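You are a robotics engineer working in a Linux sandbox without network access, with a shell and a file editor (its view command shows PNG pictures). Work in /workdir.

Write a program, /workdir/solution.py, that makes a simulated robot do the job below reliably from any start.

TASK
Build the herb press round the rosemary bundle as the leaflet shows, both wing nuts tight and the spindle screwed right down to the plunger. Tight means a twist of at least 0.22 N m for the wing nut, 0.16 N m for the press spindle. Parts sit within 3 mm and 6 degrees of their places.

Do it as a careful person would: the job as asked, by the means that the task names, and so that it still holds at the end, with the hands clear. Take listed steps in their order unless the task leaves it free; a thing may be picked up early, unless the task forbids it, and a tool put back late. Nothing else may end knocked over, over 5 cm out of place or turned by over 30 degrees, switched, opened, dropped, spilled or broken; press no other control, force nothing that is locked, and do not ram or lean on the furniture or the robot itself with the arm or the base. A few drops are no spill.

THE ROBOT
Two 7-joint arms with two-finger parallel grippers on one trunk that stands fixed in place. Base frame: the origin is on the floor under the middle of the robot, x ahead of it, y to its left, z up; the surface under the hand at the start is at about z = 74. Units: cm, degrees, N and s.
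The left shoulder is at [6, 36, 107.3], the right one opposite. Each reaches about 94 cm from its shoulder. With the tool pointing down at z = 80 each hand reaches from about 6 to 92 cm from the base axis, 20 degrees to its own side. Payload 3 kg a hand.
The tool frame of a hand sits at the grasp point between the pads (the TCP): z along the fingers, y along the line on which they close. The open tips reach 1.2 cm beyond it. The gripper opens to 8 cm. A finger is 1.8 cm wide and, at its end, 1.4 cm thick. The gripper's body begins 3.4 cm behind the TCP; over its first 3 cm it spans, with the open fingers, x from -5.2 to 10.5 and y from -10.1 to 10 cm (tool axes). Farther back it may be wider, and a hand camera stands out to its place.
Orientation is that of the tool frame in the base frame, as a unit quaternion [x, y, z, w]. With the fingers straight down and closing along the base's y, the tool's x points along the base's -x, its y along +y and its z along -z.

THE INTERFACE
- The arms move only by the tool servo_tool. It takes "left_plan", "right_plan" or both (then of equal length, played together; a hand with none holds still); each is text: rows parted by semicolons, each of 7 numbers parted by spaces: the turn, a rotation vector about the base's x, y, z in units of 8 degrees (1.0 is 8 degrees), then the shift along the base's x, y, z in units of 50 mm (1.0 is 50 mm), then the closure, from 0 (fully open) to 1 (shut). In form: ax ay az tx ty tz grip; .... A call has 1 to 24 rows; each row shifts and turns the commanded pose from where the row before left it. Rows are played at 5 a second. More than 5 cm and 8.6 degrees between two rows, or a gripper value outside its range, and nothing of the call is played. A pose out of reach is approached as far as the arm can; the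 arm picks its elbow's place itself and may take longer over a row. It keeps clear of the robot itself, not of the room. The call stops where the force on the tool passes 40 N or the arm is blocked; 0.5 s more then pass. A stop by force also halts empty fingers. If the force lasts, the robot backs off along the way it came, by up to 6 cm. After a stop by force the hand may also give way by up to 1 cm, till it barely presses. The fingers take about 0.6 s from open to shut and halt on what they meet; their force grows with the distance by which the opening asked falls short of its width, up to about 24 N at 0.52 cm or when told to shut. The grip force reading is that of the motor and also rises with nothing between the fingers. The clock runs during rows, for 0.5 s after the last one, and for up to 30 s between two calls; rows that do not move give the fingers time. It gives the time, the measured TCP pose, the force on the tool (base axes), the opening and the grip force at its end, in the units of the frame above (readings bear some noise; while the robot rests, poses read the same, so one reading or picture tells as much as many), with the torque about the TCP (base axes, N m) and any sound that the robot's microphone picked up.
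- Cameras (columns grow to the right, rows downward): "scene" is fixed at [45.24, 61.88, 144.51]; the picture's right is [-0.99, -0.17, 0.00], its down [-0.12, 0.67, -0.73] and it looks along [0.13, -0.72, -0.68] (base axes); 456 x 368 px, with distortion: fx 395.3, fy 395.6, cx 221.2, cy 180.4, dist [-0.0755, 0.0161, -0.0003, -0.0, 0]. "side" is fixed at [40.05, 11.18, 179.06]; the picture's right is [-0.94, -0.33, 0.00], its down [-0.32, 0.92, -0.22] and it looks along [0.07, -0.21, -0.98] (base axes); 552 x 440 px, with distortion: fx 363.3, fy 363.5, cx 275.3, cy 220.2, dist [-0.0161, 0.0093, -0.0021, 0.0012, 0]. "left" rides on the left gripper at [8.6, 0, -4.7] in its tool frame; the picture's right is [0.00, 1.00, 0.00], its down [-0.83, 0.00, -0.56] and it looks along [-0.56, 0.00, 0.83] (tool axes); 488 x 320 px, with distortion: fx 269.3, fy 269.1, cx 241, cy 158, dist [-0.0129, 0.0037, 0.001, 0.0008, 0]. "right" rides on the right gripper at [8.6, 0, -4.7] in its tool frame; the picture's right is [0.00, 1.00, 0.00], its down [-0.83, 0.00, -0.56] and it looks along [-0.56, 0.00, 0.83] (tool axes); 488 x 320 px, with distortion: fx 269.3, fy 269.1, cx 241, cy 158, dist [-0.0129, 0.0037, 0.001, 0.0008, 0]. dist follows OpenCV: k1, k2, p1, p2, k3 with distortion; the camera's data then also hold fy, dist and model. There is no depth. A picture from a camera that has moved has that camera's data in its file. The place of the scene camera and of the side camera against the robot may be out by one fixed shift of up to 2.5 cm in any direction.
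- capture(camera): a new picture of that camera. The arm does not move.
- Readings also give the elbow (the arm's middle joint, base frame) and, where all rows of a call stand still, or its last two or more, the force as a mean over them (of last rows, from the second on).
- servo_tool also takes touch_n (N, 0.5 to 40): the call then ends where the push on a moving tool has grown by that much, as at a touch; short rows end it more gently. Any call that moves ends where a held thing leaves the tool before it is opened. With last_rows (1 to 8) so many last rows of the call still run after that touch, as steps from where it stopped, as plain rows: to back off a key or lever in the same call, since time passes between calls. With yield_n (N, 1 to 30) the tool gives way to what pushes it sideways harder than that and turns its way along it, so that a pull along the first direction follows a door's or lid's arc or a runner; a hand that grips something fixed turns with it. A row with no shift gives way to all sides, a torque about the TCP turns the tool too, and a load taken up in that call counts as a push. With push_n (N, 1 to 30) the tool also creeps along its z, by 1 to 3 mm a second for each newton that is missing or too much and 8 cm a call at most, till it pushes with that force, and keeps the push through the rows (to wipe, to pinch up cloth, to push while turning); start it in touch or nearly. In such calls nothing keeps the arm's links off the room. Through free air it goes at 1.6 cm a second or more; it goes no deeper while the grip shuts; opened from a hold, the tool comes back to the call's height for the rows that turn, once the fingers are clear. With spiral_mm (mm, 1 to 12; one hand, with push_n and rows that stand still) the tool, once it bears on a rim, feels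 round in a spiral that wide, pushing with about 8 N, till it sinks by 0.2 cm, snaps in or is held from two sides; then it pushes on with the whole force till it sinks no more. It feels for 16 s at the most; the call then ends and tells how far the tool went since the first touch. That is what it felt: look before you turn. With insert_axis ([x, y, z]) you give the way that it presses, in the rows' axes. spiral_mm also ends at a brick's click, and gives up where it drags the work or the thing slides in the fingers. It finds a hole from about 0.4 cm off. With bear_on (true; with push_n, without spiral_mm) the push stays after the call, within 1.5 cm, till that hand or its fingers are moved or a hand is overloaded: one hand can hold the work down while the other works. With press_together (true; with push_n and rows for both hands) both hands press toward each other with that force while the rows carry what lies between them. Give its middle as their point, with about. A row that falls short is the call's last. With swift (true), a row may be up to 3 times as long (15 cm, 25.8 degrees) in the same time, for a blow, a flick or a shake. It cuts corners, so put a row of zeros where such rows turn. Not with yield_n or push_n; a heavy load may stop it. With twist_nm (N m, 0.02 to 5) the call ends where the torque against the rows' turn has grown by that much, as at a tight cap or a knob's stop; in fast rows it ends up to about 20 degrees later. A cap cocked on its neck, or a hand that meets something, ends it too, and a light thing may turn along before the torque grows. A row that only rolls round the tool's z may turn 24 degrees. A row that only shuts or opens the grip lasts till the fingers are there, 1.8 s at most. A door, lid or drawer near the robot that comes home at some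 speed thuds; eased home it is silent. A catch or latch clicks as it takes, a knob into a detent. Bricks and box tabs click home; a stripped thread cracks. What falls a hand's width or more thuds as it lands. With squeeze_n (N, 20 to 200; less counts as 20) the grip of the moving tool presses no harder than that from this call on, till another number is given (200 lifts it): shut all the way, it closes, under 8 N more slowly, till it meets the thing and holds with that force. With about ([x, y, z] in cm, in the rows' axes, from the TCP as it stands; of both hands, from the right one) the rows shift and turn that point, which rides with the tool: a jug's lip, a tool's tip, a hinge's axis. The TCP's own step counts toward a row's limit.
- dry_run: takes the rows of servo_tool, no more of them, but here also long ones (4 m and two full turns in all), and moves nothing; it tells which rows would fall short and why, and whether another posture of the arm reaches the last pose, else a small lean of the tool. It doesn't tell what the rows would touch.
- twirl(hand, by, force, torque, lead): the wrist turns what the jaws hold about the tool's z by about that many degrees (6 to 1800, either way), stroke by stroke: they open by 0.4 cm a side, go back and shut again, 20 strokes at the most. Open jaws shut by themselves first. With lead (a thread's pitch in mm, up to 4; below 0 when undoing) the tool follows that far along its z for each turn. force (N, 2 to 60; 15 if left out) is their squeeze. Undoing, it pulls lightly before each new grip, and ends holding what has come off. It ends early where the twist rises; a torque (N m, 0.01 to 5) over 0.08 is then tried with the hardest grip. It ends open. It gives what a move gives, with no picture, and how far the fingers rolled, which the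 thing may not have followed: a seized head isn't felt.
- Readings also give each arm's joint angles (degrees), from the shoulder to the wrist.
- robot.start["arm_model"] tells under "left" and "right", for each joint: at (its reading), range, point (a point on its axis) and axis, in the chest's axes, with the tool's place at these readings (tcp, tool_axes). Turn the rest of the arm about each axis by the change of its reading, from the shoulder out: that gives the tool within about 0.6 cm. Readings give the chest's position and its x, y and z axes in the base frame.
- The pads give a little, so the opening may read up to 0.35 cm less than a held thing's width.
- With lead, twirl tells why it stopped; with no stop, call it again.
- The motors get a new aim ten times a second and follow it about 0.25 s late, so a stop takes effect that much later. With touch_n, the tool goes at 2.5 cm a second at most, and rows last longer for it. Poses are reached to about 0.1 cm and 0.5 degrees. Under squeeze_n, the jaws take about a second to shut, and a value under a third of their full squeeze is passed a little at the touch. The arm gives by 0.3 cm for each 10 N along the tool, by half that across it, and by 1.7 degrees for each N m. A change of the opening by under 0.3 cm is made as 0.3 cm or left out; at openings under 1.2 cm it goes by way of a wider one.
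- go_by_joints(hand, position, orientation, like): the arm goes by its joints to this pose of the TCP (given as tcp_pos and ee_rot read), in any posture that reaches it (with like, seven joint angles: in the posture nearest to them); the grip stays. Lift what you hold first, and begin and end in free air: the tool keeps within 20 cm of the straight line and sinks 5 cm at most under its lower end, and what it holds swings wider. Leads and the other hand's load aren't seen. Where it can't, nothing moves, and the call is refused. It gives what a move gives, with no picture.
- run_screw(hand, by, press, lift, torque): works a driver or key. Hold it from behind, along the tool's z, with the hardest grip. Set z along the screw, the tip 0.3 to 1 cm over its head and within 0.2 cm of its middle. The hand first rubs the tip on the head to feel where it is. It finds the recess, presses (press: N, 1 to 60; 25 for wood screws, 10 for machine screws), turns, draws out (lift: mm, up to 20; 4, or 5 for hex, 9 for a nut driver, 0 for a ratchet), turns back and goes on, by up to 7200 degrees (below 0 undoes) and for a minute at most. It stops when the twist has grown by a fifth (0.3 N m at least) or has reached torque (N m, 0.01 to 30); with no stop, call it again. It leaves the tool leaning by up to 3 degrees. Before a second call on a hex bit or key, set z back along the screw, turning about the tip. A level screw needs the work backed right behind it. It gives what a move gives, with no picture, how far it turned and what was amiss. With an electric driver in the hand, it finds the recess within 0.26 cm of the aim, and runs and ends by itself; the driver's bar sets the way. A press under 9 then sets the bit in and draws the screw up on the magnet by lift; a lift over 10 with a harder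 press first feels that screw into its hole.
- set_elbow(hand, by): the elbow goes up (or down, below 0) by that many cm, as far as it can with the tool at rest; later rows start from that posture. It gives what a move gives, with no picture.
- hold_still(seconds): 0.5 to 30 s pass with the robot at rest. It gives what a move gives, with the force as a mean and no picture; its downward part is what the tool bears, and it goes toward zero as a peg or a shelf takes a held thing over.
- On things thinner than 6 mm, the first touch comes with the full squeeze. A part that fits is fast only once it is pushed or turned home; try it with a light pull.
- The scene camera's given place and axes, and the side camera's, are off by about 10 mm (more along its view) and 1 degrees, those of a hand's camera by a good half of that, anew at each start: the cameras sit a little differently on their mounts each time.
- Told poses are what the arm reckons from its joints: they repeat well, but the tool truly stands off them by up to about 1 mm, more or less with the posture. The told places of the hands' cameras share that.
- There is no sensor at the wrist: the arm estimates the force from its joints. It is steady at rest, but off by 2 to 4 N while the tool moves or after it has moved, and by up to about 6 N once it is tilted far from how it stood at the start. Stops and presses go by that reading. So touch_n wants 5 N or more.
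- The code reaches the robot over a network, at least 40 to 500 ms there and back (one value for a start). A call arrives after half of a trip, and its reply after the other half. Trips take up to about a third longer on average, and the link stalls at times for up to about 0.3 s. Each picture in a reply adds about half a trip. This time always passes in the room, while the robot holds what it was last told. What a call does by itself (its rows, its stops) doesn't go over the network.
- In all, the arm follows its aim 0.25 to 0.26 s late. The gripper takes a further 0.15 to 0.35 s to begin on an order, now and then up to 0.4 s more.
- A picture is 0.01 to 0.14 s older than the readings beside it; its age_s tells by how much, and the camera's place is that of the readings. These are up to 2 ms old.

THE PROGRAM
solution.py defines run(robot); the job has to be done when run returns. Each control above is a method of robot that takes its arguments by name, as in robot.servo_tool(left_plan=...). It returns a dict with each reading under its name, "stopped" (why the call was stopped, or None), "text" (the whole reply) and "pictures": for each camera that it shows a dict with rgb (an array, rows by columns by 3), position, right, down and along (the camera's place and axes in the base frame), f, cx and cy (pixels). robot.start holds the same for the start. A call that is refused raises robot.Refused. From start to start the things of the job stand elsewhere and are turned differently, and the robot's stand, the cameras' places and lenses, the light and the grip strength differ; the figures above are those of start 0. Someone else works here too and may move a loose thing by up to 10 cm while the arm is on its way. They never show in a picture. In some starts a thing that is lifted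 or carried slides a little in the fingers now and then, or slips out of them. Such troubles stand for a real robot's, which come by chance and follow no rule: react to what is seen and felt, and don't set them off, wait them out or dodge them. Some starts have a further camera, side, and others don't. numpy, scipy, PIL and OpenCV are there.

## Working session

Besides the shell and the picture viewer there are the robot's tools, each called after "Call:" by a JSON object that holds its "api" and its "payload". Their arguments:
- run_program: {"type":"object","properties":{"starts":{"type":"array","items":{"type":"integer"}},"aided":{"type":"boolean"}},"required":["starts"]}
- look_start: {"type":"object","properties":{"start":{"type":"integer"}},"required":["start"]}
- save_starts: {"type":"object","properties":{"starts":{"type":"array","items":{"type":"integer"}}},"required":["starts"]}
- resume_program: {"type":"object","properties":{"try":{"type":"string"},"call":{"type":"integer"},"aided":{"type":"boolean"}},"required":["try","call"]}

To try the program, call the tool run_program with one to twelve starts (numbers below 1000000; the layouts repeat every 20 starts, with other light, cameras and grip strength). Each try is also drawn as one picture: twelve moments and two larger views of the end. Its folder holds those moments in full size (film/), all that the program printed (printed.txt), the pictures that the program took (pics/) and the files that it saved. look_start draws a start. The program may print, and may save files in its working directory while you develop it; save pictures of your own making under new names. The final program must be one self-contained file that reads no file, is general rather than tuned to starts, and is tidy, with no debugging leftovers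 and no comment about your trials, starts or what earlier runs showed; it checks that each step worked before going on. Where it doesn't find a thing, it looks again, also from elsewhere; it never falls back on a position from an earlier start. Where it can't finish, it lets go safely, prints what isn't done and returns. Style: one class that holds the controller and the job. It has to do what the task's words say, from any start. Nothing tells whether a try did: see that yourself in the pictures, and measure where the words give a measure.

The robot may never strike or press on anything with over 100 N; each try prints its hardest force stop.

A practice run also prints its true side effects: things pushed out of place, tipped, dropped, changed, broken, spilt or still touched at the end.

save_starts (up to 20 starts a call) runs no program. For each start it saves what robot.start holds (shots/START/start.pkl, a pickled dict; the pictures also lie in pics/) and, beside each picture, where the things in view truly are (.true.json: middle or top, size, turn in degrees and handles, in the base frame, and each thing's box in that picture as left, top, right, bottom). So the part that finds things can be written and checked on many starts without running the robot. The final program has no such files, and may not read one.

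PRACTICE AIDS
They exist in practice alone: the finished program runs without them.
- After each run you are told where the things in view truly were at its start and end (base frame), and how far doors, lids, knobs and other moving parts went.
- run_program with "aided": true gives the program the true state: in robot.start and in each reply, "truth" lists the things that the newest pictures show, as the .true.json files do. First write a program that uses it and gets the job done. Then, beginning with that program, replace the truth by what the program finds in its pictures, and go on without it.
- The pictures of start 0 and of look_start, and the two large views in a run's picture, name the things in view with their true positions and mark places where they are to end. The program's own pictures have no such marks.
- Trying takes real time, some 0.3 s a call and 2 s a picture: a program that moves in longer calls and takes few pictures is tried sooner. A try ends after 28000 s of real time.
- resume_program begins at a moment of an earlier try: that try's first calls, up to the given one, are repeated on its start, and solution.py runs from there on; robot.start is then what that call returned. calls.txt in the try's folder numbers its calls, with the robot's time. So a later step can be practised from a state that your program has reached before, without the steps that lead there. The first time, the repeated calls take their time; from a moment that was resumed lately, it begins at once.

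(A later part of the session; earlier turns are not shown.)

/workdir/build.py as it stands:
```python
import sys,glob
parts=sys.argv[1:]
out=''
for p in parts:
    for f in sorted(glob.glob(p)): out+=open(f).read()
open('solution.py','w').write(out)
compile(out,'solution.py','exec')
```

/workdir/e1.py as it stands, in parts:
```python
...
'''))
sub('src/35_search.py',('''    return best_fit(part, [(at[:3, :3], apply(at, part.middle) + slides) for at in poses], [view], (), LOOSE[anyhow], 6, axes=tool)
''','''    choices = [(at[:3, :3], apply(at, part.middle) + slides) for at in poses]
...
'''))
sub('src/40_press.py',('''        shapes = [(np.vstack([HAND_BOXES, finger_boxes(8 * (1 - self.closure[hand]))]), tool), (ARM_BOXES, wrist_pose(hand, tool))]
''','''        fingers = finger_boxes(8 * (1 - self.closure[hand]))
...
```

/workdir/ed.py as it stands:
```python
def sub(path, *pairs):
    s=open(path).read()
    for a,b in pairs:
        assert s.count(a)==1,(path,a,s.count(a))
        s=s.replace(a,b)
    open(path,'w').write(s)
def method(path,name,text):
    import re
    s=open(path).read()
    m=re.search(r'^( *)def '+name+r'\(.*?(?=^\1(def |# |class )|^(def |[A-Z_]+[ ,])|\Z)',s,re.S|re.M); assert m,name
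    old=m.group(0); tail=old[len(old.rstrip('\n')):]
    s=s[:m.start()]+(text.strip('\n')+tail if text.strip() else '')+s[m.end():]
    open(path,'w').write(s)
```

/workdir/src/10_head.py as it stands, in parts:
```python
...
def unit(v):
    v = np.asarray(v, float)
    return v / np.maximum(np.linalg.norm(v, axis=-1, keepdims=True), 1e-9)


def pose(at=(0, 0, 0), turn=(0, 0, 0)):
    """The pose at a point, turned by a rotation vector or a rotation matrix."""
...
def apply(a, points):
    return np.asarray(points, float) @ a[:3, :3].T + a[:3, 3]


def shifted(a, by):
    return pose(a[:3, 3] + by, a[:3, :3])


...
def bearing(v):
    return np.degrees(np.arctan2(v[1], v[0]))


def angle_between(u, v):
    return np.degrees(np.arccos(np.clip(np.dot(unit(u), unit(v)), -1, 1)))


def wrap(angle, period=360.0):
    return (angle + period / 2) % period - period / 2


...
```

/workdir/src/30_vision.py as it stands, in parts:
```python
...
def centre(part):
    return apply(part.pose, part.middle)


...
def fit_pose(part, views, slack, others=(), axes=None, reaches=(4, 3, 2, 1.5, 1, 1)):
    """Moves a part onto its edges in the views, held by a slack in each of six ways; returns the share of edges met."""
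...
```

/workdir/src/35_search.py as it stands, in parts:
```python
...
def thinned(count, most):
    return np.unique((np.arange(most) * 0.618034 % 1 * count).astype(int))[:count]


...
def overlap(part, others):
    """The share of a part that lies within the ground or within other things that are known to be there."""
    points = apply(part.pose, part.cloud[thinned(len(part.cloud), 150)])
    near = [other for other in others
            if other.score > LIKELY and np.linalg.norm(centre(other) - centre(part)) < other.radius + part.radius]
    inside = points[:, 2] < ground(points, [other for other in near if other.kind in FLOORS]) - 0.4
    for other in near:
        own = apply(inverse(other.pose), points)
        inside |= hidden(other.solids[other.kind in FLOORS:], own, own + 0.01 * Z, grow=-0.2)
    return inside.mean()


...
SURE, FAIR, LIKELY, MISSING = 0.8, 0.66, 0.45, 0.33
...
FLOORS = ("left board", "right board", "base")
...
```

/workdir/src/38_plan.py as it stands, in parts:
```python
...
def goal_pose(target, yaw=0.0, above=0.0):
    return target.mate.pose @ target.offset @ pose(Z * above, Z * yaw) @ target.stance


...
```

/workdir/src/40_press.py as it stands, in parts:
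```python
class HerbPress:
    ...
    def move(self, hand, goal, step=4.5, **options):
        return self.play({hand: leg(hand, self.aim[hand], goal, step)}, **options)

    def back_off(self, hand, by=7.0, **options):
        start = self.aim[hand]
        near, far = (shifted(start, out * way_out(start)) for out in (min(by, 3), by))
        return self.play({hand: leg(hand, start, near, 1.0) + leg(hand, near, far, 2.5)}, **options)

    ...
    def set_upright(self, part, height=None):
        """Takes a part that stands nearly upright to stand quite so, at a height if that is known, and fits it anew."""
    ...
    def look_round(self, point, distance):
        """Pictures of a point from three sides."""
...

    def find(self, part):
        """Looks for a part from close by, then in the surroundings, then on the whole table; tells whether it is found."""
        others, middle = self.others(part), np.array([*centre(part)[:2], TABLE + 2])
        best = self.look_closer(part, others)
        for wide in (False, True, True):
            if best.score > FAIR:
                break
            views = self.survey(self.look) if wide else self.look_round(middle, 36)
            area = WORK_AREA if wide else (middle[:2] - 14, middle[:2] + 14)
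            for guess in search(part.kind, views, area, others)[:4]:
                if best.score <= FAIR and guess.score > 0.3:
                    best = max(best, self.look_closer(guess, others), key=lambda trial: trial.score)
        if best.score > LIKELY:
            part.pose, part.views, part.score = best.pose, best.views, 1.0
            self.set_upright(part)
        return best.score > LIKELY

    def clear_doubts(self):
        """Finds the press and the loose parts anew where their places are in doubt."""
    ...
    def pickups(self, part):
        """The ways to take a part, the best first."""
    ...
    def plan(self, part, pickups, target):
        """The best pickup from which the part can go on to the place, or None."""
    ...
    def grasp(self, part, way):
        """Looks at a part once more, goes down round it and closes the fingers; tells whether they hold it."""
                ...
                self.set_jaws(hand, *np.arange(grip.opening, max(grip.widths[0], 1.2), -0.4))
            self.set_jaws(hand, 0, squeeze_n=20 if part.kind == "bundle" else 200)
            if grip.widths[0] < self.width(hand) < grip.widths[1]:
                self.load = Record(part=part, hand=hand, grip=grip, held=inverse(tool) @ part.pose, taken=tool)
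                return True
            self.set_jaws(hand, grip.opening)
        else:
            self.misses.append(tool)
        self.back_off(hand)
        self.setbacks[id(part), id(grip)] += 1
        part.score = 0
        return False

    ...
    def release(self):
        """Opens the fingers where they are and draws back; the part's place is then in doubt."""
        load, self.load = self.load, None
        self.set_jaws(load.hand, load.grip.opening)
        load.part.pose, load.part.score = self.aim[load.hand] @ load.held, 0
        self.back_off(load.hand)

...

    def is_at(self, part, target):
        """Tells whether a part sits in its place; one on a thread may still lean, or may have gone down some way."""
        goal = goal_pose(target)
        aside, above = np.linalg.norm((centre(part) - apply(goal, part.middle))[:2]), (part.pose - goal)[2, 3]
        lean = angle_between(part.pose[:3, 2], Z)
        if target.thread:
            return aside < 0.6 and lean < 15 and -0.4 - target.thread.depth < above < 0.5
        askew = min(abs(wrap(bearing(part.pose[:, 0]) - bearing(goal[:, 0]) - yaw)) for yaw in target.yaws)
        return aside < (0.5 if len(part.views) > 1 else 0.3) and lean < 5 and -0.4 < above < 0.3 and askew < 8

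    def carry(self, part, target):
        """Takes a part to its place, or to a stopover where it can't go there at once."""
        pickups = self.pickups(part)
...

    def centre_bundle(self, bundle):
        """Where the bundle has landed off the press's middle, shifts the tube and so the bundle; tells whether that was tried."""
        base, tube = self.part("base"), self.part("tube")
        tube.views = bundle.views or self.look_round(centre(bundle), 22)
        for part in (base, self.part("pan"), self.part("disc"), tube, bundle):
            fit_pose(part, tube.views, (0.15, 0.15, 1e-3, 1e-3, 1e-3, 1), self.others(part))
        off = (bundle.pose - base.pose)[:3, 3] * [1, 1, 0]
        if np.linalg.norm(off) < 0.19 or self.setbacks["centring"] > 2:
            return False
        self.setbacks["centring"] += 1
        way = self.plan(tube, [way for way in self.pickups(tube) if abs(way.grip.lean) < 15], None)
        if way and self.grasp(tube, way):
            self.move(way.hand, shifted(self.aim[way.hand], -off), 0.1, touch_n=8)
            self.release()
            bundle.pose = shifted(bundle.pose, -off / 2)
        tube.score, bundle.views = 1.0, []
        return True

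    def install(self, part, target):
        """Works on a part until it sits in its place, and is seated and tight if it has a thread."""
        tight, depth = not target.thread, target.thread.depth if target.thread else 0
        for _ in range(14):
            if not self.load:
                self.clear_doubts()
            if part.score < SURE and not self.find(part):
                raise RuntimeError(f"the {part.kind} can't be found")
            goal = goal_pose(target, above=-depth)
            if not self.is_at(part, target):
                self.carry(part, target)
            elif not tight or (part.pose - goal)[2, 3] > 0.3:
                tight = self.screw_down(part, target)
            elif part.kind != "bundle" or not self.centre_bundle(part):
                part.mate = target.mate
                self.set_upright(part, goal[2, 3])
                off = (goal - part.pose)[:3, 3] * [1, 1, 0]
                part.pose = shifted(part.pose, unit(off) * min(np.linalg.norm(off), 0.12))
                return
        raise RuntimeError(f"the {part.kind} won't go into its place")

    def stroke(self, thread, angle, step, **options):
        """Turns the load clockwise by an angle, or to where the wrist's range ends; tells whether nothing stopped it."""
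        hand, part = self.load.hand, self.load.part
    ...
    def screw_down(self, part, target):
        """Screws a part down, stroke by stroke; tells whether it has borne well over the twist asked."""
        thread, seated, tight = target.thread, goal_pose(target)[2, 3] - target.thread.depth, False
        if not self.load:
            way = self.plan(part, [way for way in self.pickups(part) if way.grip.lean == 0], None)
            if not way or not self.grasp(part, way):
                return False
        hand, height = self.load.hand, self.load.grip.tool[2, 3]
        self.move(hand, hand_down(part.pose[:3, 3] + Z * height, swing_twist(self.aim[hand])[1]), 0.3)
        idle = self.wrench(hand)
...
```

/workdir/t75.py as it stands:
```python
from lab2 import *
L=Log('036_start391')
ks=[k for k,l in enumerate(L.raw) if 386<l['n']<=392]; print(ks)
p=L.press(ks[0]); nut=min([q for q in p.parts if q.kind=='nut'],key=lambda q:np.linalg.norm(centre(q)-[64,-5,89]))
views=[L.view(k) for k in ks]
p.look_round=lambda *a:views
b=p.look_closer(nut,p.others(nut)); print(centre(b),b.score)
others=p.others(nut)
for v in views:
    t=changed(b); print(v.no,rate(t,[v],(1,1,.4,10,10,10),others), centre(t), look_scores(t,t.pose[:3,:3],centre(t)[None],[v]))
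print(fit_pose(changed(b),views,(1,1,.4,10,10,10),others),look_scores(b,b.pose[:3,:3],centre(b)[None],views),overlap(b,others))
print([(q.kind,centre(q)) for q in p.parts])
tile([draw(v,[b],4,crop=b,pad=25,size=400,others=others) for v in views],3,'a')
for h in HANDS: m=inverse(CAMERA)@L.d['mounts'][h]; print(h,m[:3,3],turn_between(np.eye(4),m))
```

```bash
cd /workdir && cp -r src src_036 && cat > e90.py <<'EOF'
from ed import *
sub('src/35_search.py',
 ('''    """The share of a part that lies within the ground or within other things that are known to be there."""
    points = apply(part.pose, part.cloud[thinned(len(part.cloud), 150)])
''','''    """The share of a part that, even if lifted a little, lies within the ground or within other known things."""
    points = apply(part.pose, part.cloud[thinned(len(part.cloud), 150)]) + 0.2 * Z
'''),
 ('''if other.kind in FLOORS]) - 0.4''','''if other.kind in FLOORS]) - 0.2'''))
P='src/40_press.py'
sub(P,
 ('def find(self, part):','def find(self, part, enough=FAIR):'),
 ('''            if best.score > FAIR:
                break
            views = self.survey''','''            if best.score > enough:
                break
            views = self.survey'''),
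 ('if best.score <= FAIR and guess.score > 0.3:','if best.score <= enough and guess.score > 0.3:'),
 ('''        self.back_off(hand)
        return tight
''','''        self.back_off(hand)
        return tight and self.find(part, LIKELY)
'''),
 ('''"""Screws a part down, stroke by stroke; tells whether it has borne well over the twist asked."""''',
  '''"""Screws a part down, stroke by stroke; tells whether it has borne well over the twist asked and is seen after that."""'''))
method(P,'is_at','''    def is_at(self, part, target):
        """Tells whether a part sits in its place; one on a thread, and the bundle in the tube, may lean or sink some way."""
        goal = goal_pose(target)
        aside, above = np.linalg.norm((centre(part) - apply(goal, part.middle))[:2]), (part.pose - goal)[2, 3]
        lean = angle_between(part.pose[:3, 2], Z)
        if part.kind == "bundle":
            return aside < 0.9 and lean < 25 and abs(above) < 0.8
        if target.thread:
            return aside < 0.6 and lean < 15 and -0.4 - target.thread.depth < above < 0.5
        askew = min(abs(wrap(bearing(part.pose[:, 0]) - bearing(goal[:, 0]) - yaw)) for yaw in target.yaws)
        return aside < (0.5 if len(part.views) > 1 else 0.3) and lean < 5 and -0.4 < above < 0.3 and askew < 8
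''')
method(P,'centre_bundle','''    def centre_bundle(self, bundle):
        """Where the bundle has landed off the press's middle, shifts the tube and so the bundle."""
        base, tube = self.part("base"), self.part("tube")
        bundle.pose = pose([*centre(bundle)[:2], tube.pose[2, 3]])
        for last in (False, False, False, True):
            tube.views = bundle.views = self.look_round(centre(bundle), 22)
            for part in (base, self.part("pan"), self.part("disc"), tube, bundle):
                fit_pose(part, tube.views, (0.15, 0.15, 1e-3, 1e-3, 1e-3, 1), self.others(part))
            off, stood = (bundle.pose - base.pose)[:3, 3] * [1, 1, 0], tube.pose
            if np.linalg.norm(off) < 0.19 or last:
                break
            way = self.plan(tube, [way for way in self.pickups(tube) if abs(way.grip.lean) < 15], None)
            if way and self.grasp(tube, way):
                self.move(way.hand, shifted(self.aim[way.hand], -off), 0.1, touch_n=8)
                self.release()
                tube.pose, bundle.pose = shifted(stood, -off / 2), shifted(bundle.pose, -off / 2)
            tube.score = 1.0
''')
method(P,'install','''    def install(self, part, target):
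        """Works on a part until it sits in its place, and is seated and tight if it has a thread."""
        tight, depth = False, target.thread.depth if target.thread else 0
        for _ in range(14):
            if not self.load:
                self.clear_doubts()
            if part.score < SURE and not self.find(part):
                raise RuntimeError(f"the {part.kind} can't be found")
            goal = goal_pose(target, above=-depth)
            if not self.is_at(part, target):
                self.carry(part, target)
            elif target.thread and (not tight or (part.pose - goal)[2, 3] > 0.3):
                tight = self.screw_down(part, target)
            else:
                if part.kind == "bundle":
                    self.centre_bundle(part)
                part.mate = target.mate
                self.set_upright(part, goal[2, 3])
                off = (goal_pose(target) - part.pose)[:3, 3] * [1, 1, 0]
                part.pose = shifted(part.pose, unit(off) * min(np.linalg.norm(off), 0.12))
                return
        raise RuntimeError(f"the {part.kind} won't go into its place")
''')
EOF
python e90.py && diff -r src_036 src; python t75.py 2>&1 | head -8; sed -n 1,99p src/10_head.py
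```

```text
diff -r src_036/35_search.py src/35_search.py
95,96c95,96
<     """The share of a part that lies within the ground or within other things that are known to be there."""
<     points = apply(part.pose, part.cloud[thinned(len(part.cloud), 150)])
---
>     """The share of a part that, even if lifted a little, lies within the ground or within other known things."""
>     points = apply(part.pose, part.cloud[thinned(len(part.cloud), 150)]) + 0.2 * Z
99c99
<     inside = points[:, 2] < ground(points, [other for other in near if other.kind in FLOORS]) - 0.4
---
>     inside = points[:, 2] < ground(points, [other for other in near if other.kind in FLOORS]) - 0.2
diff -r src_036/40_press.py src/40_press.py
262c262
<     def find(self, part):
---
>     def find(self, part, enough=FAIR):
267c267
<             if best.score > FAIR:
---
>             if best.score > enough:
272c272
<                 if best.score <= FAIR and guess.score > 0.3:
---
>                 if best.score <= enough and guess.score > 0.3:
636c636
<         """Tells whether a part sits in its place; one on a thread may still lean, or may have gone down some way."""
---
>         """Tells whether a part sits in its place; one on a thread, and the bundle in the tube, may lean or sink some way."""
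639a640,641
>         if part.kind == "bundle":
>             return aside < 0.9 and lean < 25 and abs(above) < 0.8
659c661
<         """Where the bundle has landed off the press's middle, shifts the tube and so the bundle; tells whether that was tried."""
---
>         """Where the bundle has landed off the press's middle, shifts the tube and so the bundle."""
661,674c663,676
<         tube.views = bundle.views or self.look_round(centre(bundle), 22)
<         for part in (base, self.part("pan"), self.part("disc"), tube, bundle):
<             fit_pose(part, tube.views, (0.15, 0.15, 1e-3, 1e-3, 1e-3, 1), self.others(part))
<         off = (bundle.pose - base.pose)[:3, 3] * [1, 1, 0]
<         if np.linalg.norm(off) < 0.19 or self.setbacks["centring"] > 2:
<             return False
<         self.setbacks["centring"] += 1
<         way = self.plan(tube, [way for way in self.pickups(tube) if abs(way.grip.lean) < 15], None)
<         if way and self.grasp(tube, way):
<             self.move(way.hand, shifted(self.aim[way.hand], -off), 0.1, touch_n=8)
<             self.release()
<             bundle.pose = shifted(bundle.pose, -off / 2)
<         tube.score, bundle.views = 1.0, []
<         return True
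---
>         bundle.pose = pose([*centre(bundle)[:2], tube.pose[2, 3]])
>         for last in (False, False, False, True):
>             tube.views = bundle.views = self.look_round(centre(bundle), 22)
>             for part in (base, self.part("pan"), self.part("disc"), tube, bundle):
>                 fit_pose(part, tube.views, (0.15, 0.15, 1e-3, 1e-3, 1e-3, 1), self.others(part))
>             off, stood = (bundle.pose - base.pose)[:3, 3] * [1, 1, 0], tube.pose
>             if np.linalg.norm(off) < 0.19 or last:
>                 break
>             way = self.plan(tube, [way for way in self.pickups(tube) if abs(way.grip.lean) < 15], None)
>             if way and self.grasp(tube, way):
>                 self.move(way.hand, shifted(self.aim[way.hand], -off), 0.1, touch_n=8)
>                 self.release()
>                 tube.pose, bundle.pose = shifted(stood, -off / 2), shifted(bundle.pose, -off / 2)
>             tube.score = 1.0
678c680
<         tight, depth = not target.thread, target.thread.depth if target.thread else 0
---
>         tight, depth = False, target.thread.depth if target.thread else 0
687c689
<             elif not tight or (part.pose - goal)[2, 3] > 0.3:
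---
>             elif target.thread and (not tight or (part.pose - goal)[2, 3] > 0.3):
689c691,693
<             elif part.kind != "bundle" or not self.centre_bundle(part):
---
>             else:
>                 if part.kind == "bundle":
>                     self.centre_bundle(part)
692c696
<                 off = (goal - part.pose)[:3, 3] * [1, 1, 0]
---
>                 off = (goal_pose(target) - part.pose)[:3, 3] * [1, 1, 0]
713c717
<         """Screws a part down, stroke by stroke; tells whether it has borne well over the twist asked."""
---
>         """Screws a part down, stroke by stroke; tells whether it has borne well over the twist asked and is seen after that."""
747c751
<         return tight
---
>         return tight and self.find(part, LIKELY)
[88, 89, 90]
[64.   -4.96 88.86] 1.0280496712525666
88 1.0615303136420648 [63.84 -4.87 89.07] (array([0.24]), array([0.65]))
89 1.0148258681947846 [63.83 -5.07 89.18] (array([0.25]), array([0.66]))
90 1.1255957109402381 [64.02 -5.13 89.13] (array([0.21]), array([0.76]))
0.7208029363042086 (array([0.24]), array([0.7])) 0.0
[('base', array([63.81,  2.79, 81.45])), ('left board', array([57.77, 32.81, 74.4 ])), ('right board', array([ 59.86, -30.03,  76.15])), ('leaflet', array([90.86, -8.01, 87.04])), ('pan', array([63.8 ,  2.81, 77.2 ])), ('disc', array([63.85,  2.83, 77.05])), ('bundle', array([63.83,  2.87, 79.7 ])), ('plunger', array([63.89,  2.92, 83.9 ])), ('tube', array([63.89,  2.92, 80.2 ])), ('sleeve', array([63.68, 10.59, 81.1 ])), ('sleeve', array([63.92, -5.01, 81.1 ])), ('crossbar', array([63.8 ,  2.75, 87.5 ])), ('spindle', array([ 69.78, -35.14,  76.34])), ('nut', array([64.11, -5.08, 89.06])), ('nut', array([ 54.21, -23.62,  75.43]))]
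left [-0.61  0.07 -0.21] [ 0.25  0.34 -0.52]
"""Builds the herb press round the rosemary bundle, in the order of its leaflet.

Lengths are in cm and angles in degrees. Poses are 4 x 4 matrices in the robot's base frame,
unless a name says that they are relative to the tool or to the press.
"""
from collections import Counter
from contextlib import suppress
from itertools import chain, combinations, product
from types import SimpleNamespace as Record

import cv2
import numpy as np
from scipy.optimize import least_squares
from scipy.spatial import cKDTree
from scipy.spatial.transform import Rotation

HANDS = ("left", "right")
X, Y, Z = np.eye(3)
inverse = np.linalg.inv


def changed(record, **changes):
    return Record(**{**vars(record), **changes})


def unit(v):
    v = np.asarray(v, float)
    return v / np.maximum(np.linalg.norm(v, axis=-1, keepdims=True), 1e-9)


def pose(at=(0, 0, 0), turn=(0, 0, 0)):
    """The pose at a point, turned by a rotation vector or a rotation matrix."""
    turn = np.asarray(turn, float)
    out = np.eye(4)
    out[:3, :3] = turn if turn.ndim == 2 else cv2.Rodrigues(np.radians(turn))[0]
    out[:3, 3] = at
    return out


def frame(at, z, x):
    """The pose at a point with the given z axis and its x axis as near to x as can be."""
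    z = unit(z)
    x = unit(x - z * np.dot(x, z))
    return pose(at, np.column_stack([x, np.cross(z, x), z]))


def apply(a, points):
    return np.asarray(points, float) @ a[:3, :3].T + a[:3, 3]


def shifted(a, by):
    return pose(a[:3, 3] + by, a[:3, :3])


def turned(a, turn, about):
    """The pose turned about a point by a rotation vector."""
    return pose(about, turn) @ pose(-np.asarray(about, float)) @ a


def apart(a, b):
    return np.linalg.norm(a[:3, 3] - b[:3, 3])


def turn_between(a, b):
    return Rotation.from_matrix(b[:3, :3] @ a[:3, :3].T).as_rotvec(degrees=True)


def heading(angle):
    angle = np.radians(angle)
    return np.stack([np.cos(angle), np.sin(angle), np.zeros_like(angle)], axis=-1)


def bearing(v):
    return np.degrees(np.arctan2(v[1], v[0]))


def angle_between(u, v):
    return np.degrees(np.arccos(np.clip(np.dot(unit(u), unit(v)), -1, 1)))


def wrap(angle, period=360.0):
    return (angle + period / 2) % period - period / 2


def hand_down(at, yaw=0.0):
    """The tool pointing down; at yaw 0 its camera is on the robot's side."""
    return frame(at, -Z, -heading(yaw))


def leaning(tool):
    return angle_between(tool[:3, 2], -Z)


def swing_twist(tool):
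    """Splits a tool's orientation into its lean from straight down and its yaw."""
    lean = unit(np.cross(-Z, tool[:3, 2])) * leaning(tool)
    return lean, bearing(-(pose(turn=-lean) @ tool)[:3, 0])
```

```bash
cd /workdir && python build.py 'src/*.py' dev/log.py && python -m pyflakes solution.py 2>&1 | head; awk 'length>130' src/*.py | head
```

```text
python3.13: No module named pyflakes
```

Call:
{"api": "run_program", "payload": {"starts": [400,401,402,403,404,405,406,407,408,409,413,415], "aided": true}}

```text
start 400: the program ran to its end; ended at 1124 s after 567 calls; force stops 3, the hardest at 40 N; side effects: none; picture: runs/037_start400/film.png
truly, at the start (base frame, cm): press base middle [67.1, -14.5, 81.5], turned 77.0 degrees; drip pan middle [47.1, 20.8, 76.4], turned -82.0 degrees; drain disc middle [72.7, 10.5, 75.8], turned 24.0 degrees; sieve tube middle [60.8, 27.9, 77.8], turned 63.0 degrees; rosemary bundle middle [69.9, 19.7, 77.3], turned 152.0 degrees; red plunger middle [63.9, 8.5, 76.5], turned -78.0 degrees; wooden crossbar middle [49.8, -44.9, 75.7], turned -86.0 degrees; black sleeve middle [67.1, -35.6, 80.3], turned -86.0 degrees; black sleeve middle [67.7, -42.6, 80.3], turned -86.0 degrees; wing nut middle [61.2, -33.8, 75.6], turned -163.0 degrees; wing nut middle [61.6, -42.4, 75.6], turned 18.0 degrees; press spindle middle [77.1, -46.2, 76.0], turned 22.0 degrees; parts board middle [60.8, -45.1, 76.1], turned -86.0 degrees; parts board middle [59.1, 16.7, 74.4], turned -78.0 degrees
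truly, at the end (base frame, cm): press base middle [66.2, -12.6, 81.5], turned 74.0 degrees; drip pan middle [66.2, -12.6, 77.2], turned -103.0 degrees; drain disc middle [66.2, -12.5, 77.0], turned -13.0 degrees; sieve tube middle [66.2, -12.5, 80.2], turned 38.0 degrees; rosemary bundle middle [66.2, -12.5, 79.7], turned 148.0 degrees; red plunger middle [66.2, -12.4, 83.9], turned -84.0 degrees; wooden crossbar middle [66.3, -12.6, 87.5], turned -106.0 degrees; black sleeve middle [64.1, -20.1, 81.1], turned -84.0 degrees; black sleeve middle [68.5, -5.1, 81.1], turned -89.0 degrees; wing nut middle [68.4, -5.1, 89.1], turned -80.0 degrees; wing nut middle [64.0, -20.1, 89.1], turned -100.0 degrees; press spindle middle [66.3, -12.6, 89.8], turned 145.0 degrees; parts board middle [60.6, -45.1, 76.1], turned -85.0 degrees; folded teal t-shirt middle [65.4, 59.6, 76.9], turned -89.0 degrees; folded grey t-shirt middle [67.1, 60.1, 74.9], turned -91.0 degrees
The press is built, with both wing nuts and the spindle tight.
t 1123.6 real 4246 MB 330

start 401: the program ran to its end; ended at 1279 s after 587 calls; force stops 0; side effects: none; picture: runs/037_start401/film.png
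truly, at the start (base frame, cm): press base middle [58.7, -4.3, 81.5], turned 26.0 degrees; drip pan middle [47.9, 17.8, 76.3], turned -179.0 degrees; drain disc middle [48.4, 32.4, 75.8], turned 139.0 degrees; sieve tube middle [69.6, 33.9, 77.8], turned 16.0 degrees; rosemary bundle middle [70.9, 23.9, 77.3], turned -93.0 degrees; red plunger middle [59.9, 18.6, 76.5], turned 42.0 degrees; wooden crossbar middle [51.7, -36.8, 75.7], turned -96.0 degrees; black sleeve middle [67.5, -26.9, 80.3], turned -91.0 degrees; black sleeve middle [67.3, -33.9, 80.3], turned -91.0 degrees; wing nut middle [58.9, -24.6, 75.6], turned -85.0 degrees; wing nut middle [60.7, -37.1, 75.6], turned -37.0 degrees; press spindle middle [71.1, -41.0, 76.4], turned 0.0 degrees; parts board middle [60.3, -35.7, 76.1], turned -91.0 degrees; parts board middle [58.7, 31.5, 74.4], turned -94.0 degrees
truly, at the end (base frame, cm): press base middle [58.7, -4.3, 81.5], turned 26.0 degrees; drip pan middle [58.8, -4.4, 77.2], turned 80.0 degrees; drain disc middle [58.8, -4.4, 77.0], turned 68.0 degrees; sieve tube middle [58.8, -4.3, 80.2], turned 46.0 degrees; rosemary bundle middle [58.8, -4.4, 79.7], turned -52.0 degrees; red plunger middle [58.8, -4.3, 83.9], turned 75.0 degrees; wooden crossbar middle [58.7, -4.3, 87.5], turned -154.0 degrees; black sleeve middle [51.7, -7.8, 81.1], turned -96.0 degrees; black sleeve middle [65.7, -0.9, 81.1], turned -83.0 degrees; wing nut middle [65.7, -0.9, 89.1], turned -103.0 degrees; wing nut middle [51.7, -7.8, 89.1], turned -111.0 degrees; press spindle middle [58.7, -4.3, 89.8], turned 56.0 degrees; parts board middle [60.4, -35.7, 76.1], turned -91.0 degrees; parts board middle [58.7, 31.5, 74.4], turned -94.0 degrees; folded teal t-shirt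 middle [65.3, 69.6, 76.9], turned -89.0 degrees; folded grey t-shirt middle [67.0, 70.1, 74.9], turned -91.0 degrees
The press is built, with both wing nuts and the spindle tight.
t 1278.4 real 5010 MB 329

start 402: the program ran to its end; ended at 362 s after 182 calls; force stops 0; side effects: none; picture: runs/037_start402/film.png
truly, at the start (base frame, cm): press base middle [59.2, 6.9, 81.5], turned -162.0 degrees; drip pan middle [41.6, 32.2, 76.4], turned 89.0 degrees; drain disc middle [61.1, 45.4, 75.8], turned 11.0 degrees; sieve tube middle [52.5, 36.2, 77.8], turned -72.0 degrees; rosemary bundle middle [61.4, 36.2, 77.3], turned -134.0 degrees; red plunger middle [61.3, 27.1, 76.5], turned 116.0 degrees; wooden crossbar middle [44.9, -23.6, 75.7], turned 104.0 degrees; black sleeve middle [63.3, -22.2, 80.3], turned -99.0 degrees; black sleeve middle [62.2, -29.1, 80.3], turned -99.0 degrees; wing nut middle [54.5, -18.2, 75.6], turned -127.0 degrees; wing nut middle [56.0, -29.5, 75.6], turned -130.0 degrees; press spindle middle [72.4, -31.3, 75.9], turned 174.0 degrees; parts board middle [55.0, -30.0, 76.1], turned -99.0 degrees; parts board middle [51.7, 36.3, 74.4], turned -90.0 degrees; leaflet middle [87.5, 0.1, 87.3], turned -93.0 degrees
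truly, at the end (base frame, cm): press base middle [59.2, 6.9, 81.5], turned -162.0 degrees; drip pan middle [59.2, 6.9, 77.2], turned 103.0 degrees; drain disc middle [59.1, 6.9, 77.0], turned -36.0 degrees; sieve tube middle [59.1, 6.9, 80.2], turned -49.0 degrees; rosemary bundle middle [59.3, 7.0, 79.7], turned -117.0 degrees; red plunger middle [60.1, 11.6, 79.7], turned 106.0 degrees; wooden crossbar middle [44.9, -23.6, 75.7], turned 104.0 degrees; black sleeve middle [63.3, -22.2, 80.3], turned -99.0 degrees; black sleeve middle [62.2, -29.1, 80.3], turned -99.0 degrees; wing nut middle [54.5, -18.2, 75.6], turned -127.0 degrees; wing nut middle [56.0, -29.5, 75.6], turned -130.0 degrees; press spindle middle [72.4, -31.3, 75.9], turned 174.0 degrees; parts board middle [51.7, 36.3, 74.4], turned -90.0 degrees; parts board middle [55.0, -30.0, 76.1], turned -99.0 degrees; folded teal t-shirt middle [60.4, 74.6, 76.9], turned -89.0 degrees; folded grey t-shirt middle [62.1, 75.1, 74.9], turned -91.0 degrees
Stopped: no hand can get at the plunger.
Not fitted: plunger, sleeve, sleeve, crossbar, nut, nut, spindle.
t 361.6 real 1187 MB 295

start 403: the program ran to its end; ended at 1254 s after 574 calls; force stops 0; side effects: none; picture: runs/037_start403/film.png
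truly, at the start (base frame, cm): press base middle [76.7, 2.9, 81.5], turned -10.0 degrees; drip pan middle [59.7, 23.2, 76.4], turned 114.0 degrees; drain disc middle [86.0, 33.1, 75.8], turned 88.0 degrees; sieve tube middle [75.1, 42.2, 77.8], turned 31.0 degrees; rosemary bundle middle [76.1, 29.1, 77.3], turned -55.0 degrees; red plunger middle [75.8, 19.2, 76.5], turned 97.0 degrees; wooden crossbar middle [69.4, -38.9, 75.7], turned -58.0 degrees; black sleeve middle [81.0, -17.8, 80.3], turned -92.0 degrees; black sleeve middle [80.7, -24.8, 80.3], turned -92.0 degrees; wing nut middle [70.1, -13.3, 75.6], turned -171.0 degrees; wing nut middle [72.8, -23.0, 75.6], turned -155.0 degrees; press spindle middle [85.0, -28.8, 76.4], turned 89.0 degrees; parts board middle [73.6, -26.5, 76.1], turned -92.0 degrees; parts board middle [74.7, 31.9, 74.4], turned -96.0 degrees
truly, at the end (base frame, cm): press base middle [67.8, -0.1, 81.5], turned -22.0 degrees; drip pan middle [67.8, -0.1, 77.2], turned 126.0 degrees; drain disc middle [67.8, -0.1, 77.0], turned -168.0 degrees; sieve tube middle [67.9, -0.1, 80.2], turned 9.0 degrees; rosemary bundle middle [67.9, 0.0, 79.7], turned -62.0 degrees; red plunger middle [67.9, -0.1, 83.9], turned 70.0 degrees; wooden crossbar middle [67.8, -0.1, 87.5], turned -22.0 degrees; black sleeve middle [60.5, 2.8, 81.1], turned -97.0 degrees; black sleeve middle [75.0, -3.0, 81.1], turned -94.0 degrees; wing nut middle [60.5, 2.7, 89.1], turned -81.0 degrees; wing nut middle [75.0, -3.0, 89.1], turned -116.0 degrees; press spindle middle [67.8, -0.1, 89.8], turned -23.0 degrees; parts board middle [74.7, 31.9, 74.4], turned -96.0 degrees
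The press is built, with both wing nuts and the spindle tight.
t 1253.8 real 4612 MB 299

start 404: the program ran to its end; ended at 994 s after 523 calls; force stops 0; side effects: none; picture: runs/037_start404/film.png
truly, at the start (base frame, cm): press base middle [62.2, -6.2, 81.5], turned 150.0 degrees; drip pan middle [51.2, 19.8, 76.4], turned -177.0 degrees; drain disc middle [57.3, 36.3, 75.8], turned 94.0 degrees; sieve tube middle [75.1, 29.3, 77.8], turned 31.0 degrees; rosemary bundle middle [77.6, 18.3, 77.3], turned 33.0 degrees; red plunger middle [66.4, 12.1, 76.5], turned 166.0 degrees; wooden crossbar middle [50.0, -40.0, 75.6], turned 75.0 degrees; black sleeve middle [73.8, -32.7, 80.3], turned -94.0 degrees; black sleeve middle [73.3, -39.6, 80.3], turned -94.0 degrees; wing nut middle [62.5, -29.5, 75.6], turned 64.0 degrees; wing nut middle [66.9, -43.2, 75.6], turned -151.0 degrees; press spindle middle [72.9, -52.8, 76.2], turned -155.0 degrees; parts board middle [63.2, 24.9, 74.4], turned -89.0 degrees; parts board middle [66.2, -41.2, 76.1], turned -94.0 degrees; leaflet middle [95.9, -16.2, 87.3], turned -93.0 degrees
truly, at the end (base frame, cm): press base middle [62.2, -6.2, 81.5], turned 150.0 degrees; drip pan middle [62.3, -6.2, 77.2], turned -160.0 degrees; drain disc middle [62.3, -6.2, 77.0], turned 82.0 degrees; sieve tube middle [62.4, -6.2, 80.2], turned -6.0 degrees; rosemary bundle middle [62.3, -6.2, 79.7], turned 12.0 degrees; red plunger middle [62.4, -6.2, 83.9], turned 178.0 degrees; wooden crossbar middle [62.3, -6.1, 87.5], turned 150.0 degrees; black sleeve middle [55.5, -2.3, 81.1], turned -90.0 degrees; black sleeve middle [69.0, -10.1, 81.1], turned -92.0 degrees; wing nut middle [69.0, -10.1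, 89.1], turned -85.0 degrees; wing nut middle [55.5, -2.3, 89.1], turned 111.0 degrees; press spindle middle [62.3, -6.1, 89.8], turned -106.0 degrees; parts board middle [66.0, -41.5, 76.1], turned -95.0 degrees; folded teal t-shirt middle [70.3, 64.6, 76.9], turned -89.0 degrees; parts board middle [63.2, 24.9, 74.4], turned -89.0 degrees; folded grey t-shirt middle [72.0, 65.1, 74.9], turned -91.0 degrees
The press is built, with both wing nuts and the spindle tight.
t 994.2 real 3828 MB 295

start 405: the program ran to its end; ended at 997 s after 502 calls; force stops 0; side effects: none; picture: runs/037_start405/film.png
truly, at the start (base frame, cm): press base middle [58.5, -14.2, 81.5], turned 140.0 degrees; drip pan middle [47.6, 12.5, 76.4], turned 35.0 degrees; drain disc middle [54.7, 24.3, 75.8], turned -148.0 degrees; sieve tube middle [64.4, 20.7, 77.8], turned -66.0 degrees; rosemary bundle middle [61.5, 13.8, 77.3], turned -102.0 degrees; red plunger middle [62.0, 4.3, 76.5], turned 59.0 degrees; wooden crossbar middle [47.8, -45.8, 75.7], turned 88.0 degrees; black sleeve middle [67.1, -32.7, 80.3], turned -87.0 degrees; black sleeve middle [67.5, -39.7, 80.3], turned -87.0 degrees; wing nut middle [54.7, -39.5, 75.6], turned -101.0 degrees; wing nut middle [58.1, -41.7, 75.9], turned -87.0 degrees; press spindle middle [65.9, -56.1, 76.0], turned -27.0 degrees; parts board middle [58.8, 15.4, 74.4], turned -102.0 degrees; parts board middle [60.7, -42.1, 76.1], turned -87.0 degrees
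truly, at the end (base frame, cm): press base middle [58.5, -14.3, 81.5], turned 140.0 degrees; drip pan middle [58.6, -14.3, 77.2], turned 32.0 degrees; drain disc middle [58.6, -14.3, 77.0], turned -170.0 degrees; sieve tube middle [58.5, -14.4, 80.2], turned -95.0 degrees; rosemary bundle middle [58.5, -14.2, 79.7], turned -115.0 degrees; red plunger middle [58.5, -14.5, 83.9], turned 85.0 degrees; wooden crossbar middle [58.5, -14.3, 87.5], turned 141.0 degrees; black sleeve middle [52.5, -9.3, 81.1], turned -79.0 degrees; black sleeve middle [64.5, -19.3, 81.1], turned -91.0 degrees; wing nut middle [64.5, -19.3, 89.1], turned 95.0 degrees; wing nut middle [52.5, -9.3, 89.1], turned -76.0 degrees; press spindle middle [58.5, -14.3, 89.8], turned 101.0 degrees; parts board middle [60.7, -42.1, 76.1], turned -86.0 degrees; folded teal t-shirt middle [65.3, 59.6, 76.9], turned -89.0 degrees; folded grey t-shirt middle [67.0, 60.1, 74.9], turned -91.0 degrees
The press is built, with both wing nuts and the spindle tight.
t 997.1 real 3776 MB 295

start 406: the program ran to its end; ended at 850 s after 409 calls; force stops 0; side effects: none; picture: runs/037_start406/film.png
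truly, at the start (base frame, cm): press base middle [71.8, -2.2, 81.5], turned 108.0 degrees; drip pan middle [57.2, 23.2, 76.4], turned 96.0 degrees; drain disc middle [53.4, 40.1, 75.7], turned -138.0 degrees; sieve tube middle [54.3, 12.6, 77.5], turned -79.0 degrees; rosemary bundle middle [79.1, 30.3, 77.3], turned 176.0 degrees; red plunger middle [79.1, 19.4, 76.5], turned -163.0 degrees; wooden crossbar middle [59.4, -37.8, 75.7], turned 115.0 degrees; black sleeve middle [75.5, -22.1, 80.3], turned -80.0 degrees; black sleeve middle [76.7, -29.0, 80.3], turned -80.0 degrees; wing nut middle [62.1, -22.3, 75.6], turned -58.0 degrees; wing nut middle [67.6, -32.1, 75.9], turned -80.0 degrees; press spindle middle [69.8, -40.8, 76.4], turned 114.0 degrees; parts board middle [70.2, -32.2, 76.1], turned -80.0 degrees; parts board middle [69.1, 26.7, 74.4], turned -89.0 degrees
truly, at the end (base frame, cm): press base middle [71.8, -2.2, 81.5], turned 108.0 degrees; drip pan middle [71.8, -2.2, 77.2], turned 118.0 degrees; drain disc middle [71.8, -2.2, 77.0], turned -141.0 degrees; sieve tube middle [71.9, -2.2, 80.2], turned -107.0 degrees; rosemary bundle middle [71.9, -2.2, 79.7], turned -163.0 degrees; red plunger middle [71.8, -2.2, 83.9], turned -142.0 degrees; wooden crossbar middle [71.9, -2.2, 87.5], turned 108.0 degrees; black sleeve middle [69.4, 5.2, 81.1], turned -107.0 degrees; black sleeve middle [74.3, -9.7, 81.1], turned -88.0 degrees; wing nut middle [61.9, -22.1, 75.6], turned -58.0 degrees; wing nut middle [89.3, -23.0, 75.1], turned -31.0 degrees; press spindle middle [70.2, -40.6, 76.3], turned 70.0 degrees; parts board middle [70.2, -32.2, 76.1], turned -80.0 degrees; parts board middle [69.1, 26.7, 74.4], turned -89.0 degrees
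Stopped: no hand can get at the nut.
Not fitted: nut, nut, spindle.
t 849.8 real 2208 MB 452

start 407: the program ran to its end; ended at 1025 s after 545 calls; force stops 0; side effects: none; picture: runs/037_start407/film.png
truly, at the start (base frame, cm): press base middle [70.0, 1.5, 81.5], turned -156.0 degrees; drip pan middle [57.9, 27.9, 76.4], turned 33.0 degrees; drain disc middle [77.0, 35.9, 75.8], turned 119.0 degrees; sieve tube middle [83.6, 24.0, 77.8], turned 109.0 degrees; rosemary bundle middle [73.5, 24.4, 77.3], turned 87.0 degrees; red plunger middle [74.2, 18.5, 76.5], turned -91.0 degrees; wooden crossbar middle [59.4, -30.6, 75.7], turned 98.0 degrees; black sleeve middle [76.9, -16.3, 80.3], turned -84.0 degrees; black sleeve middle [77.7, -23.2, 80.3], turned -84.0 degrees; wing nut middle [65.5, -12.7, 75.6], turned -63.0 degrees; wing nut middle [68.6, -18.9, 75.6], turned 124.0 degrees; press spindle middle [76.8, -37.0, 76.4], turned 126.0 degrees; parts board middle [71.3, 27.5, 74.4], turned -91.0 degrees; parts board middle [70.9, -25.9, 76.1], turned -84.0 degrees
truly, at the end (base frame, cm): press base middle [64.7, 2.8, 81.5], turned -147.0 degrees; drip pan middle [64.7, 2.8, 77.2], turned -65.0 degrees; drain disc middle [64.6, 2.8, 77.0], turned 60.0 degrees; sieve tube middle [64.6, 2.8, 80.2], turned 146.0 degrees; rosemary bundle middle [64.6, 2.9, 79.7], turned 44.0 degrees; red plunger middle [64.5, 2.9, 83.9], turned -56.0 degrees; wooden crossbar middle [64.6, 2.7, 87.5], turned 33.0 degrees; black sleeve middle [71.2, 7.1, 81.1], turned -93.0 degrees; black sleeve middle [58.2, -1.5, 81.1], turned -88.0 degrees; wing nut middle [58.1, -1.5, 89.1], turned 110.0 degrees; wing nut middle [71.2, 7.0, 89.1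], turned -79.0 degrees; press spindle middle [64.6, 2.7, 89.8], turned 110.0 degrees; parts board middle [71.3, 27.5, 74.4], turned -91.0 degrees
The press is built, with both wing nuts and the spindle tight.
t 1024.8 real 3989 MB 307

start 408: the program ran to its end; ended at 1049 s after 532 calls; force stops 0; side effects: none; picture: runs/037_start408/film.png
truly, at the start (base frame, cm): press base middle [62.9, -7.2, 81.5], turned 143.0 degrees; drip pan middle [61.3, 20.4, 76.4], turned 158.0 degrees; drain disc middle [74.8, 29.7, 75.8], turned -2.0 degrees; sieve tube middle [53.6, 35.9, 77.8], turned 94.0 degrees; rosemary bundle middle [71.6, 17.5, 77.3], turned 15.0 degrees; red plunger middle [64.8, 9.4, 76.5], turned -8.0 degrees; wooden crossbar middle [80.1, -42.0, 75.7], turned -69.0 degrees; black sleeve middle [70.8, -30.0, 80.3], turned -84.0 degrees; black sleeve middle [71.6, -37.0, 80.3], turned -84.0 degrees; wing nut middle [51.6, -31.7, 75.6], turned -86.0 degrees; wing nut middle [61.0, -46.5, 75.6], turned 7.0 degrees; press spindle middle [71.0, -49.5, 76.4], turned 127.0 degrees; parts board middle [64.6, 22.2, 74.4], turned -100.0 degrees; parts board middle [64.9, -39.7, 76.1], turned -84.0 degrees
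truly, at the end (base frame, cm): press base middle [62.9, -7.2, 81.5], turned 143.0 degrees; drip pan middle [62.9, -7.2, 77.2], turned 161.0 degrees; drain disc middle [62.9, -7.1, 77.0], turned -20.0 degrees; sieve tube middle [63.0, -7.1, 80.2], turned 61.0 degrees; rosemary bundle middle [63.0, -7.2, 79.7], turned -4.0 degrees; red plunger middle [63.0, -7.1, 83.9], turned -5.0 degrees; wooden crossbar middle [62.9, -7.1, 87.5], turned -37.0 degrees; black sleeve middle [69.1, -11.9, 81.1], turned -78.0 degrees; black sleeve middle [56.7, -2.5, 81.1], turned -79.0 degrees; wing nut middle [56.7, -2.5, 89.1], turned -87.0 degrees; wing nut middle [69.1, -11.9, 89.1], turned -90.0 degrees; press spindle middle [62.9, -7.1, 89.8], turned 37.0 degrees; parts board middle [65.0, -39.9, 76.1], turned -83.0 degrees; folded teal t-shirt middle [70.4, 64.6, 76.9], turned -89.0 degrees; folded grey t-shirt middle [72.1, 65.1, 74.9], turned -91.0 degrees; parts board middle [64.6, 22.2, 74.4], turned -100.0 degrees
The press is built, with both wing nuts and the spindle tight.
t 1048.8 real 4184 MB 312

start 409: the program ran to its end; ended at 954 s after 515 calls; force stops 0; side effects: none; picture: runs/037_start409/film.png
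truly, at the start (base frame, cm): press base middle [54.9, -4.1, 81.5], turned -156.0 degrees; drip pan middle [61.8, 15.9, 76.4], turned -178.0 degrees; drain disc middle [71.7, 31.7, 75.8], turned -24.0 degrees; sieve tube middle [66.6, 42.7, 77.5], turned -143.0 degrees; rosemary bundle middle [64.3, 26.7, 77.3], turned -88.0 degrees; red plunger middle [71.5, 22.7, 76.5], turned -168.0 degrees; wooden crossbar middle [50.6, -28.2, 75.7], turned -97.0 degrees; black sleeve middle [68.6, -23.6, 80.3], turned -92.0 degrees; black sleeve middle [68.4, -30.6, 80.3], turned -92.0 degrees; wing nut middle [57.2, -20.4, 75.6], turned 17.0 degrees; wing nut middle [61.9, -36.8, 75.6], turned -136.0 degrees; press spindle middle [68.6, -40.0, 76.4], turned -89.0 degrees; parts board middle [61.3, 27.6, 74.4], turned -88.0 degrees; parts board middle [61.4, -32.5, 76.1], turned -92.0 degrees
truly, at the end (base frame, cm): press base middle [54.8, -4.1, 81.5], turned -156.0 degrees; drip pan middle [54.8, -4.1, 77.2], turned 127.0 degrees; drain disc middle [54.9, -4.1, 77.0], turned -49.0 degrees; sieve tube middle [54.9, -4.0, 80.2], turned -129.0 degrees; rosemary bundle middle [55.0, -4.0, 79.7], turned -57.0 degrees; red plunger middle [54.9, -4.1, 83.9], turned -129.0 degrees; wooden crossbar middle [54.9, -4.1, 87.5], turned -156.0 degrees; black sleeve middle [47.6, -7.2, 81.1], turned -89.0 degrees; black sleeve middle [62.0, -1.0, 81.1], turned -94.0 degrees; wing nut middle [61.9, -1.0, 89.1], turned 119.0 degrees; wing nut middle [47.6, -7.3, 89.1], turned -92.0 degrees; press spindle middle [54.9, -4.1, 89.8], turned 129.0 degrees; parts board middle [61.4, -32.4, 76.1], turned -91.0 degrees; parts board middle [61.3, 27.6, 74.4], turned -88.0 degrees; folded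 teal t-shirt middle [65.3, 69.6, 76.9], turned -89.0 degrees; folded grey t-shirt middle [67.0, 70.1, 74.9], turned -91.0 degrees
The press is built, with both wing nuts and the spindle tight.
t 953.9 real 3783 MB 284

start 413: the program ran to its end; ended at 1111 s after 517 calls; force stops 0; side effects: none; picture: runs/037_start413/film.png
truly, at the start (base frame, cm): press base middle [55.3, 9.6, 81.5], turned -129.0 degrees; drip pan middle [50.7, 34.7, 76.4], turned -88.0 degrees; drain disc middle [52.0, 46.3, 75.8], turned -170.0 degrees; sieve tube middle [63.0, 50.6, 77.8], turned -157.0 degrees; rosemary bundle middle [69.4, 41.7, 77.3], turned -138.0 degrees; red plunger middle [68.2, 30.6, 76.5], turned -47.0 degrees; wooden crossbar middle [51.1, -20.0, 75.7], turned 83.0 degrees; black sleeve middle [65.4, -8.9, 80.3], turned -85.0 degrees; black sleeve middle [66.0, -15.9, 80.3], turned -85.0 degrees; wing nut middle [59.1, -9.2, 75.6], turned -26.0 degrees; wing nut middle [60.1, -19.5, 75.6], turned 21.0 degrees; press spindle middle [69.6, -21.6, 76.4], turned 119.0 degrees; parts board middle [58.4, 41.1, 74.4], turned -88.0 degrees; parts board middle [59.1, -18.5, 76.1], turned -85.0 degrees; leaflet middle [90.3, 3.2, 87.3], turned -85.0 degrees
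truly, at the end (base frame, cm): press base middle [55.3, 9.6, 81.5], turned -129.0 degrees; drip pan middle [55.3, 9.6, 77.2], turned -163.0 degrees; drain disc middle [55.3, 9.6, 77.0], turned 51.0 degrees; sieve tube middle [55.3, 9.5, 80.2], turned -118.0 degrees; rosemary bundle middle [55.2, 9.4, 79.7], turned -179.0 degrees; red plunger middle [55.2, 9.6, 83.9], turned -59.0 degrees; wooden crossbar middle [55.4, 9.6, 87.5], turned 51.0 degrees; black sleeve middle [60.2, 15.6, 81.1], turned -90.0 degrees; black sleeve middle [50.5, 3.5, 81.1], turned -87.0 degrees; wing nut middle [50.4, 3.5, 89.1], turned -162.0 degrees; wing nut middle [60.2, 15.7, 89.1], turned -59.0 degrees; press spindle middle [55.4, 9.6, 89.8], turned -16.0 degrees; parts board middle [58.4, 41.0, 74.4], turned -88.0 degrees; parts board middle [59.6, -18.4, 76.1], turned -86.0 degrees
The press is built, with both wing nuts and the spindle tight.
t 1110.7 real 4200 MB 302

start 415: the program ran to its end; ended at 1175 s after 596 calls; force stops 0; side effects: none; picture: runs/037_start415/film.png
truly, at the start (base frame, cm): press base middle [70.5, 7.0, 81.5], turned -127.0 degrees; drip pan middle [61.1, 42.9, 76.4], turned 44.0 degrees; drain disc middle [77.2, 45.0, 75.8], turned 176.0 degrees; sieve tube middle [84.4, 43.8, 77.8], turned -7.0 degrees; rosemary bundle middle [86.2, 36.0, 77.3], turned 174.0 degrees; red plunger middle [87.4, 25.1, 76.5], turned -139.0 degrees; wooden crossbar middle [58.9, -25.3, 75.5], turned 79.0 degrees; black sleeve middle [83.8, -13.5, 80.3], turned -97.0 degrees; black sleeve middle [83.0, -20.4, 80.3], turned -97.0 degrees; wing nut middle [71.6, -13.7, 75.6], turned -180.0 degrees; wing nut middle [66.7, -19.1, 75.6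], turned 83.0 degrees; press spindle middle [75.6, -33.8, 76.2], turned -81.0 degrees; parts board middle [75.9, 37.5, 74.4], turned -93.0 degrees; parts board middle [75.8, -21.6, 76.1], turned -97.0 degrees
truly, at the end (base frame, cm): press base middle [63.5, 8.0, 81.5], turned -126.0 degrees; drip pan middle [63.6, 8.0, 77.2], turned -48.0 degrees; drain disc middle [63.6, 8.0, 77.0], turned 135.0 degrees; sieve tube middle [63.6, 8.1, 80.2], turned -83.0 degrees; rosemary bundle middle [63.5, 8.0, 79.7], turned -164.0 degrees; red plunger middle [63.6, 8.1, 83.9], turned -112.0 degrees; wooden crossbar middle [63.6, 8.0, 87.5], turned 54.0 degrees; black sleeve middle [68.2, 14.3, 81.1], turned -89.0 degrees; black sleeve middle [59.0, 1.7, 81.1], turned -89.0 degrees; wing nut middle [68.1, 14.3, 89.1], turned 131.0 degrees; wing nut middle [58.9, 1.7, 89.1], turned 99.0 degrees; press spindle middle [63.6, 8.0, 89.8], turned 128.0 degrees; parts board middle [75.9, 37.5, 74.4], turned -93.0 degrees
The press is built, with both wing nuts and the spindle tight.
t 1175.0 real 4396 MB 304
```

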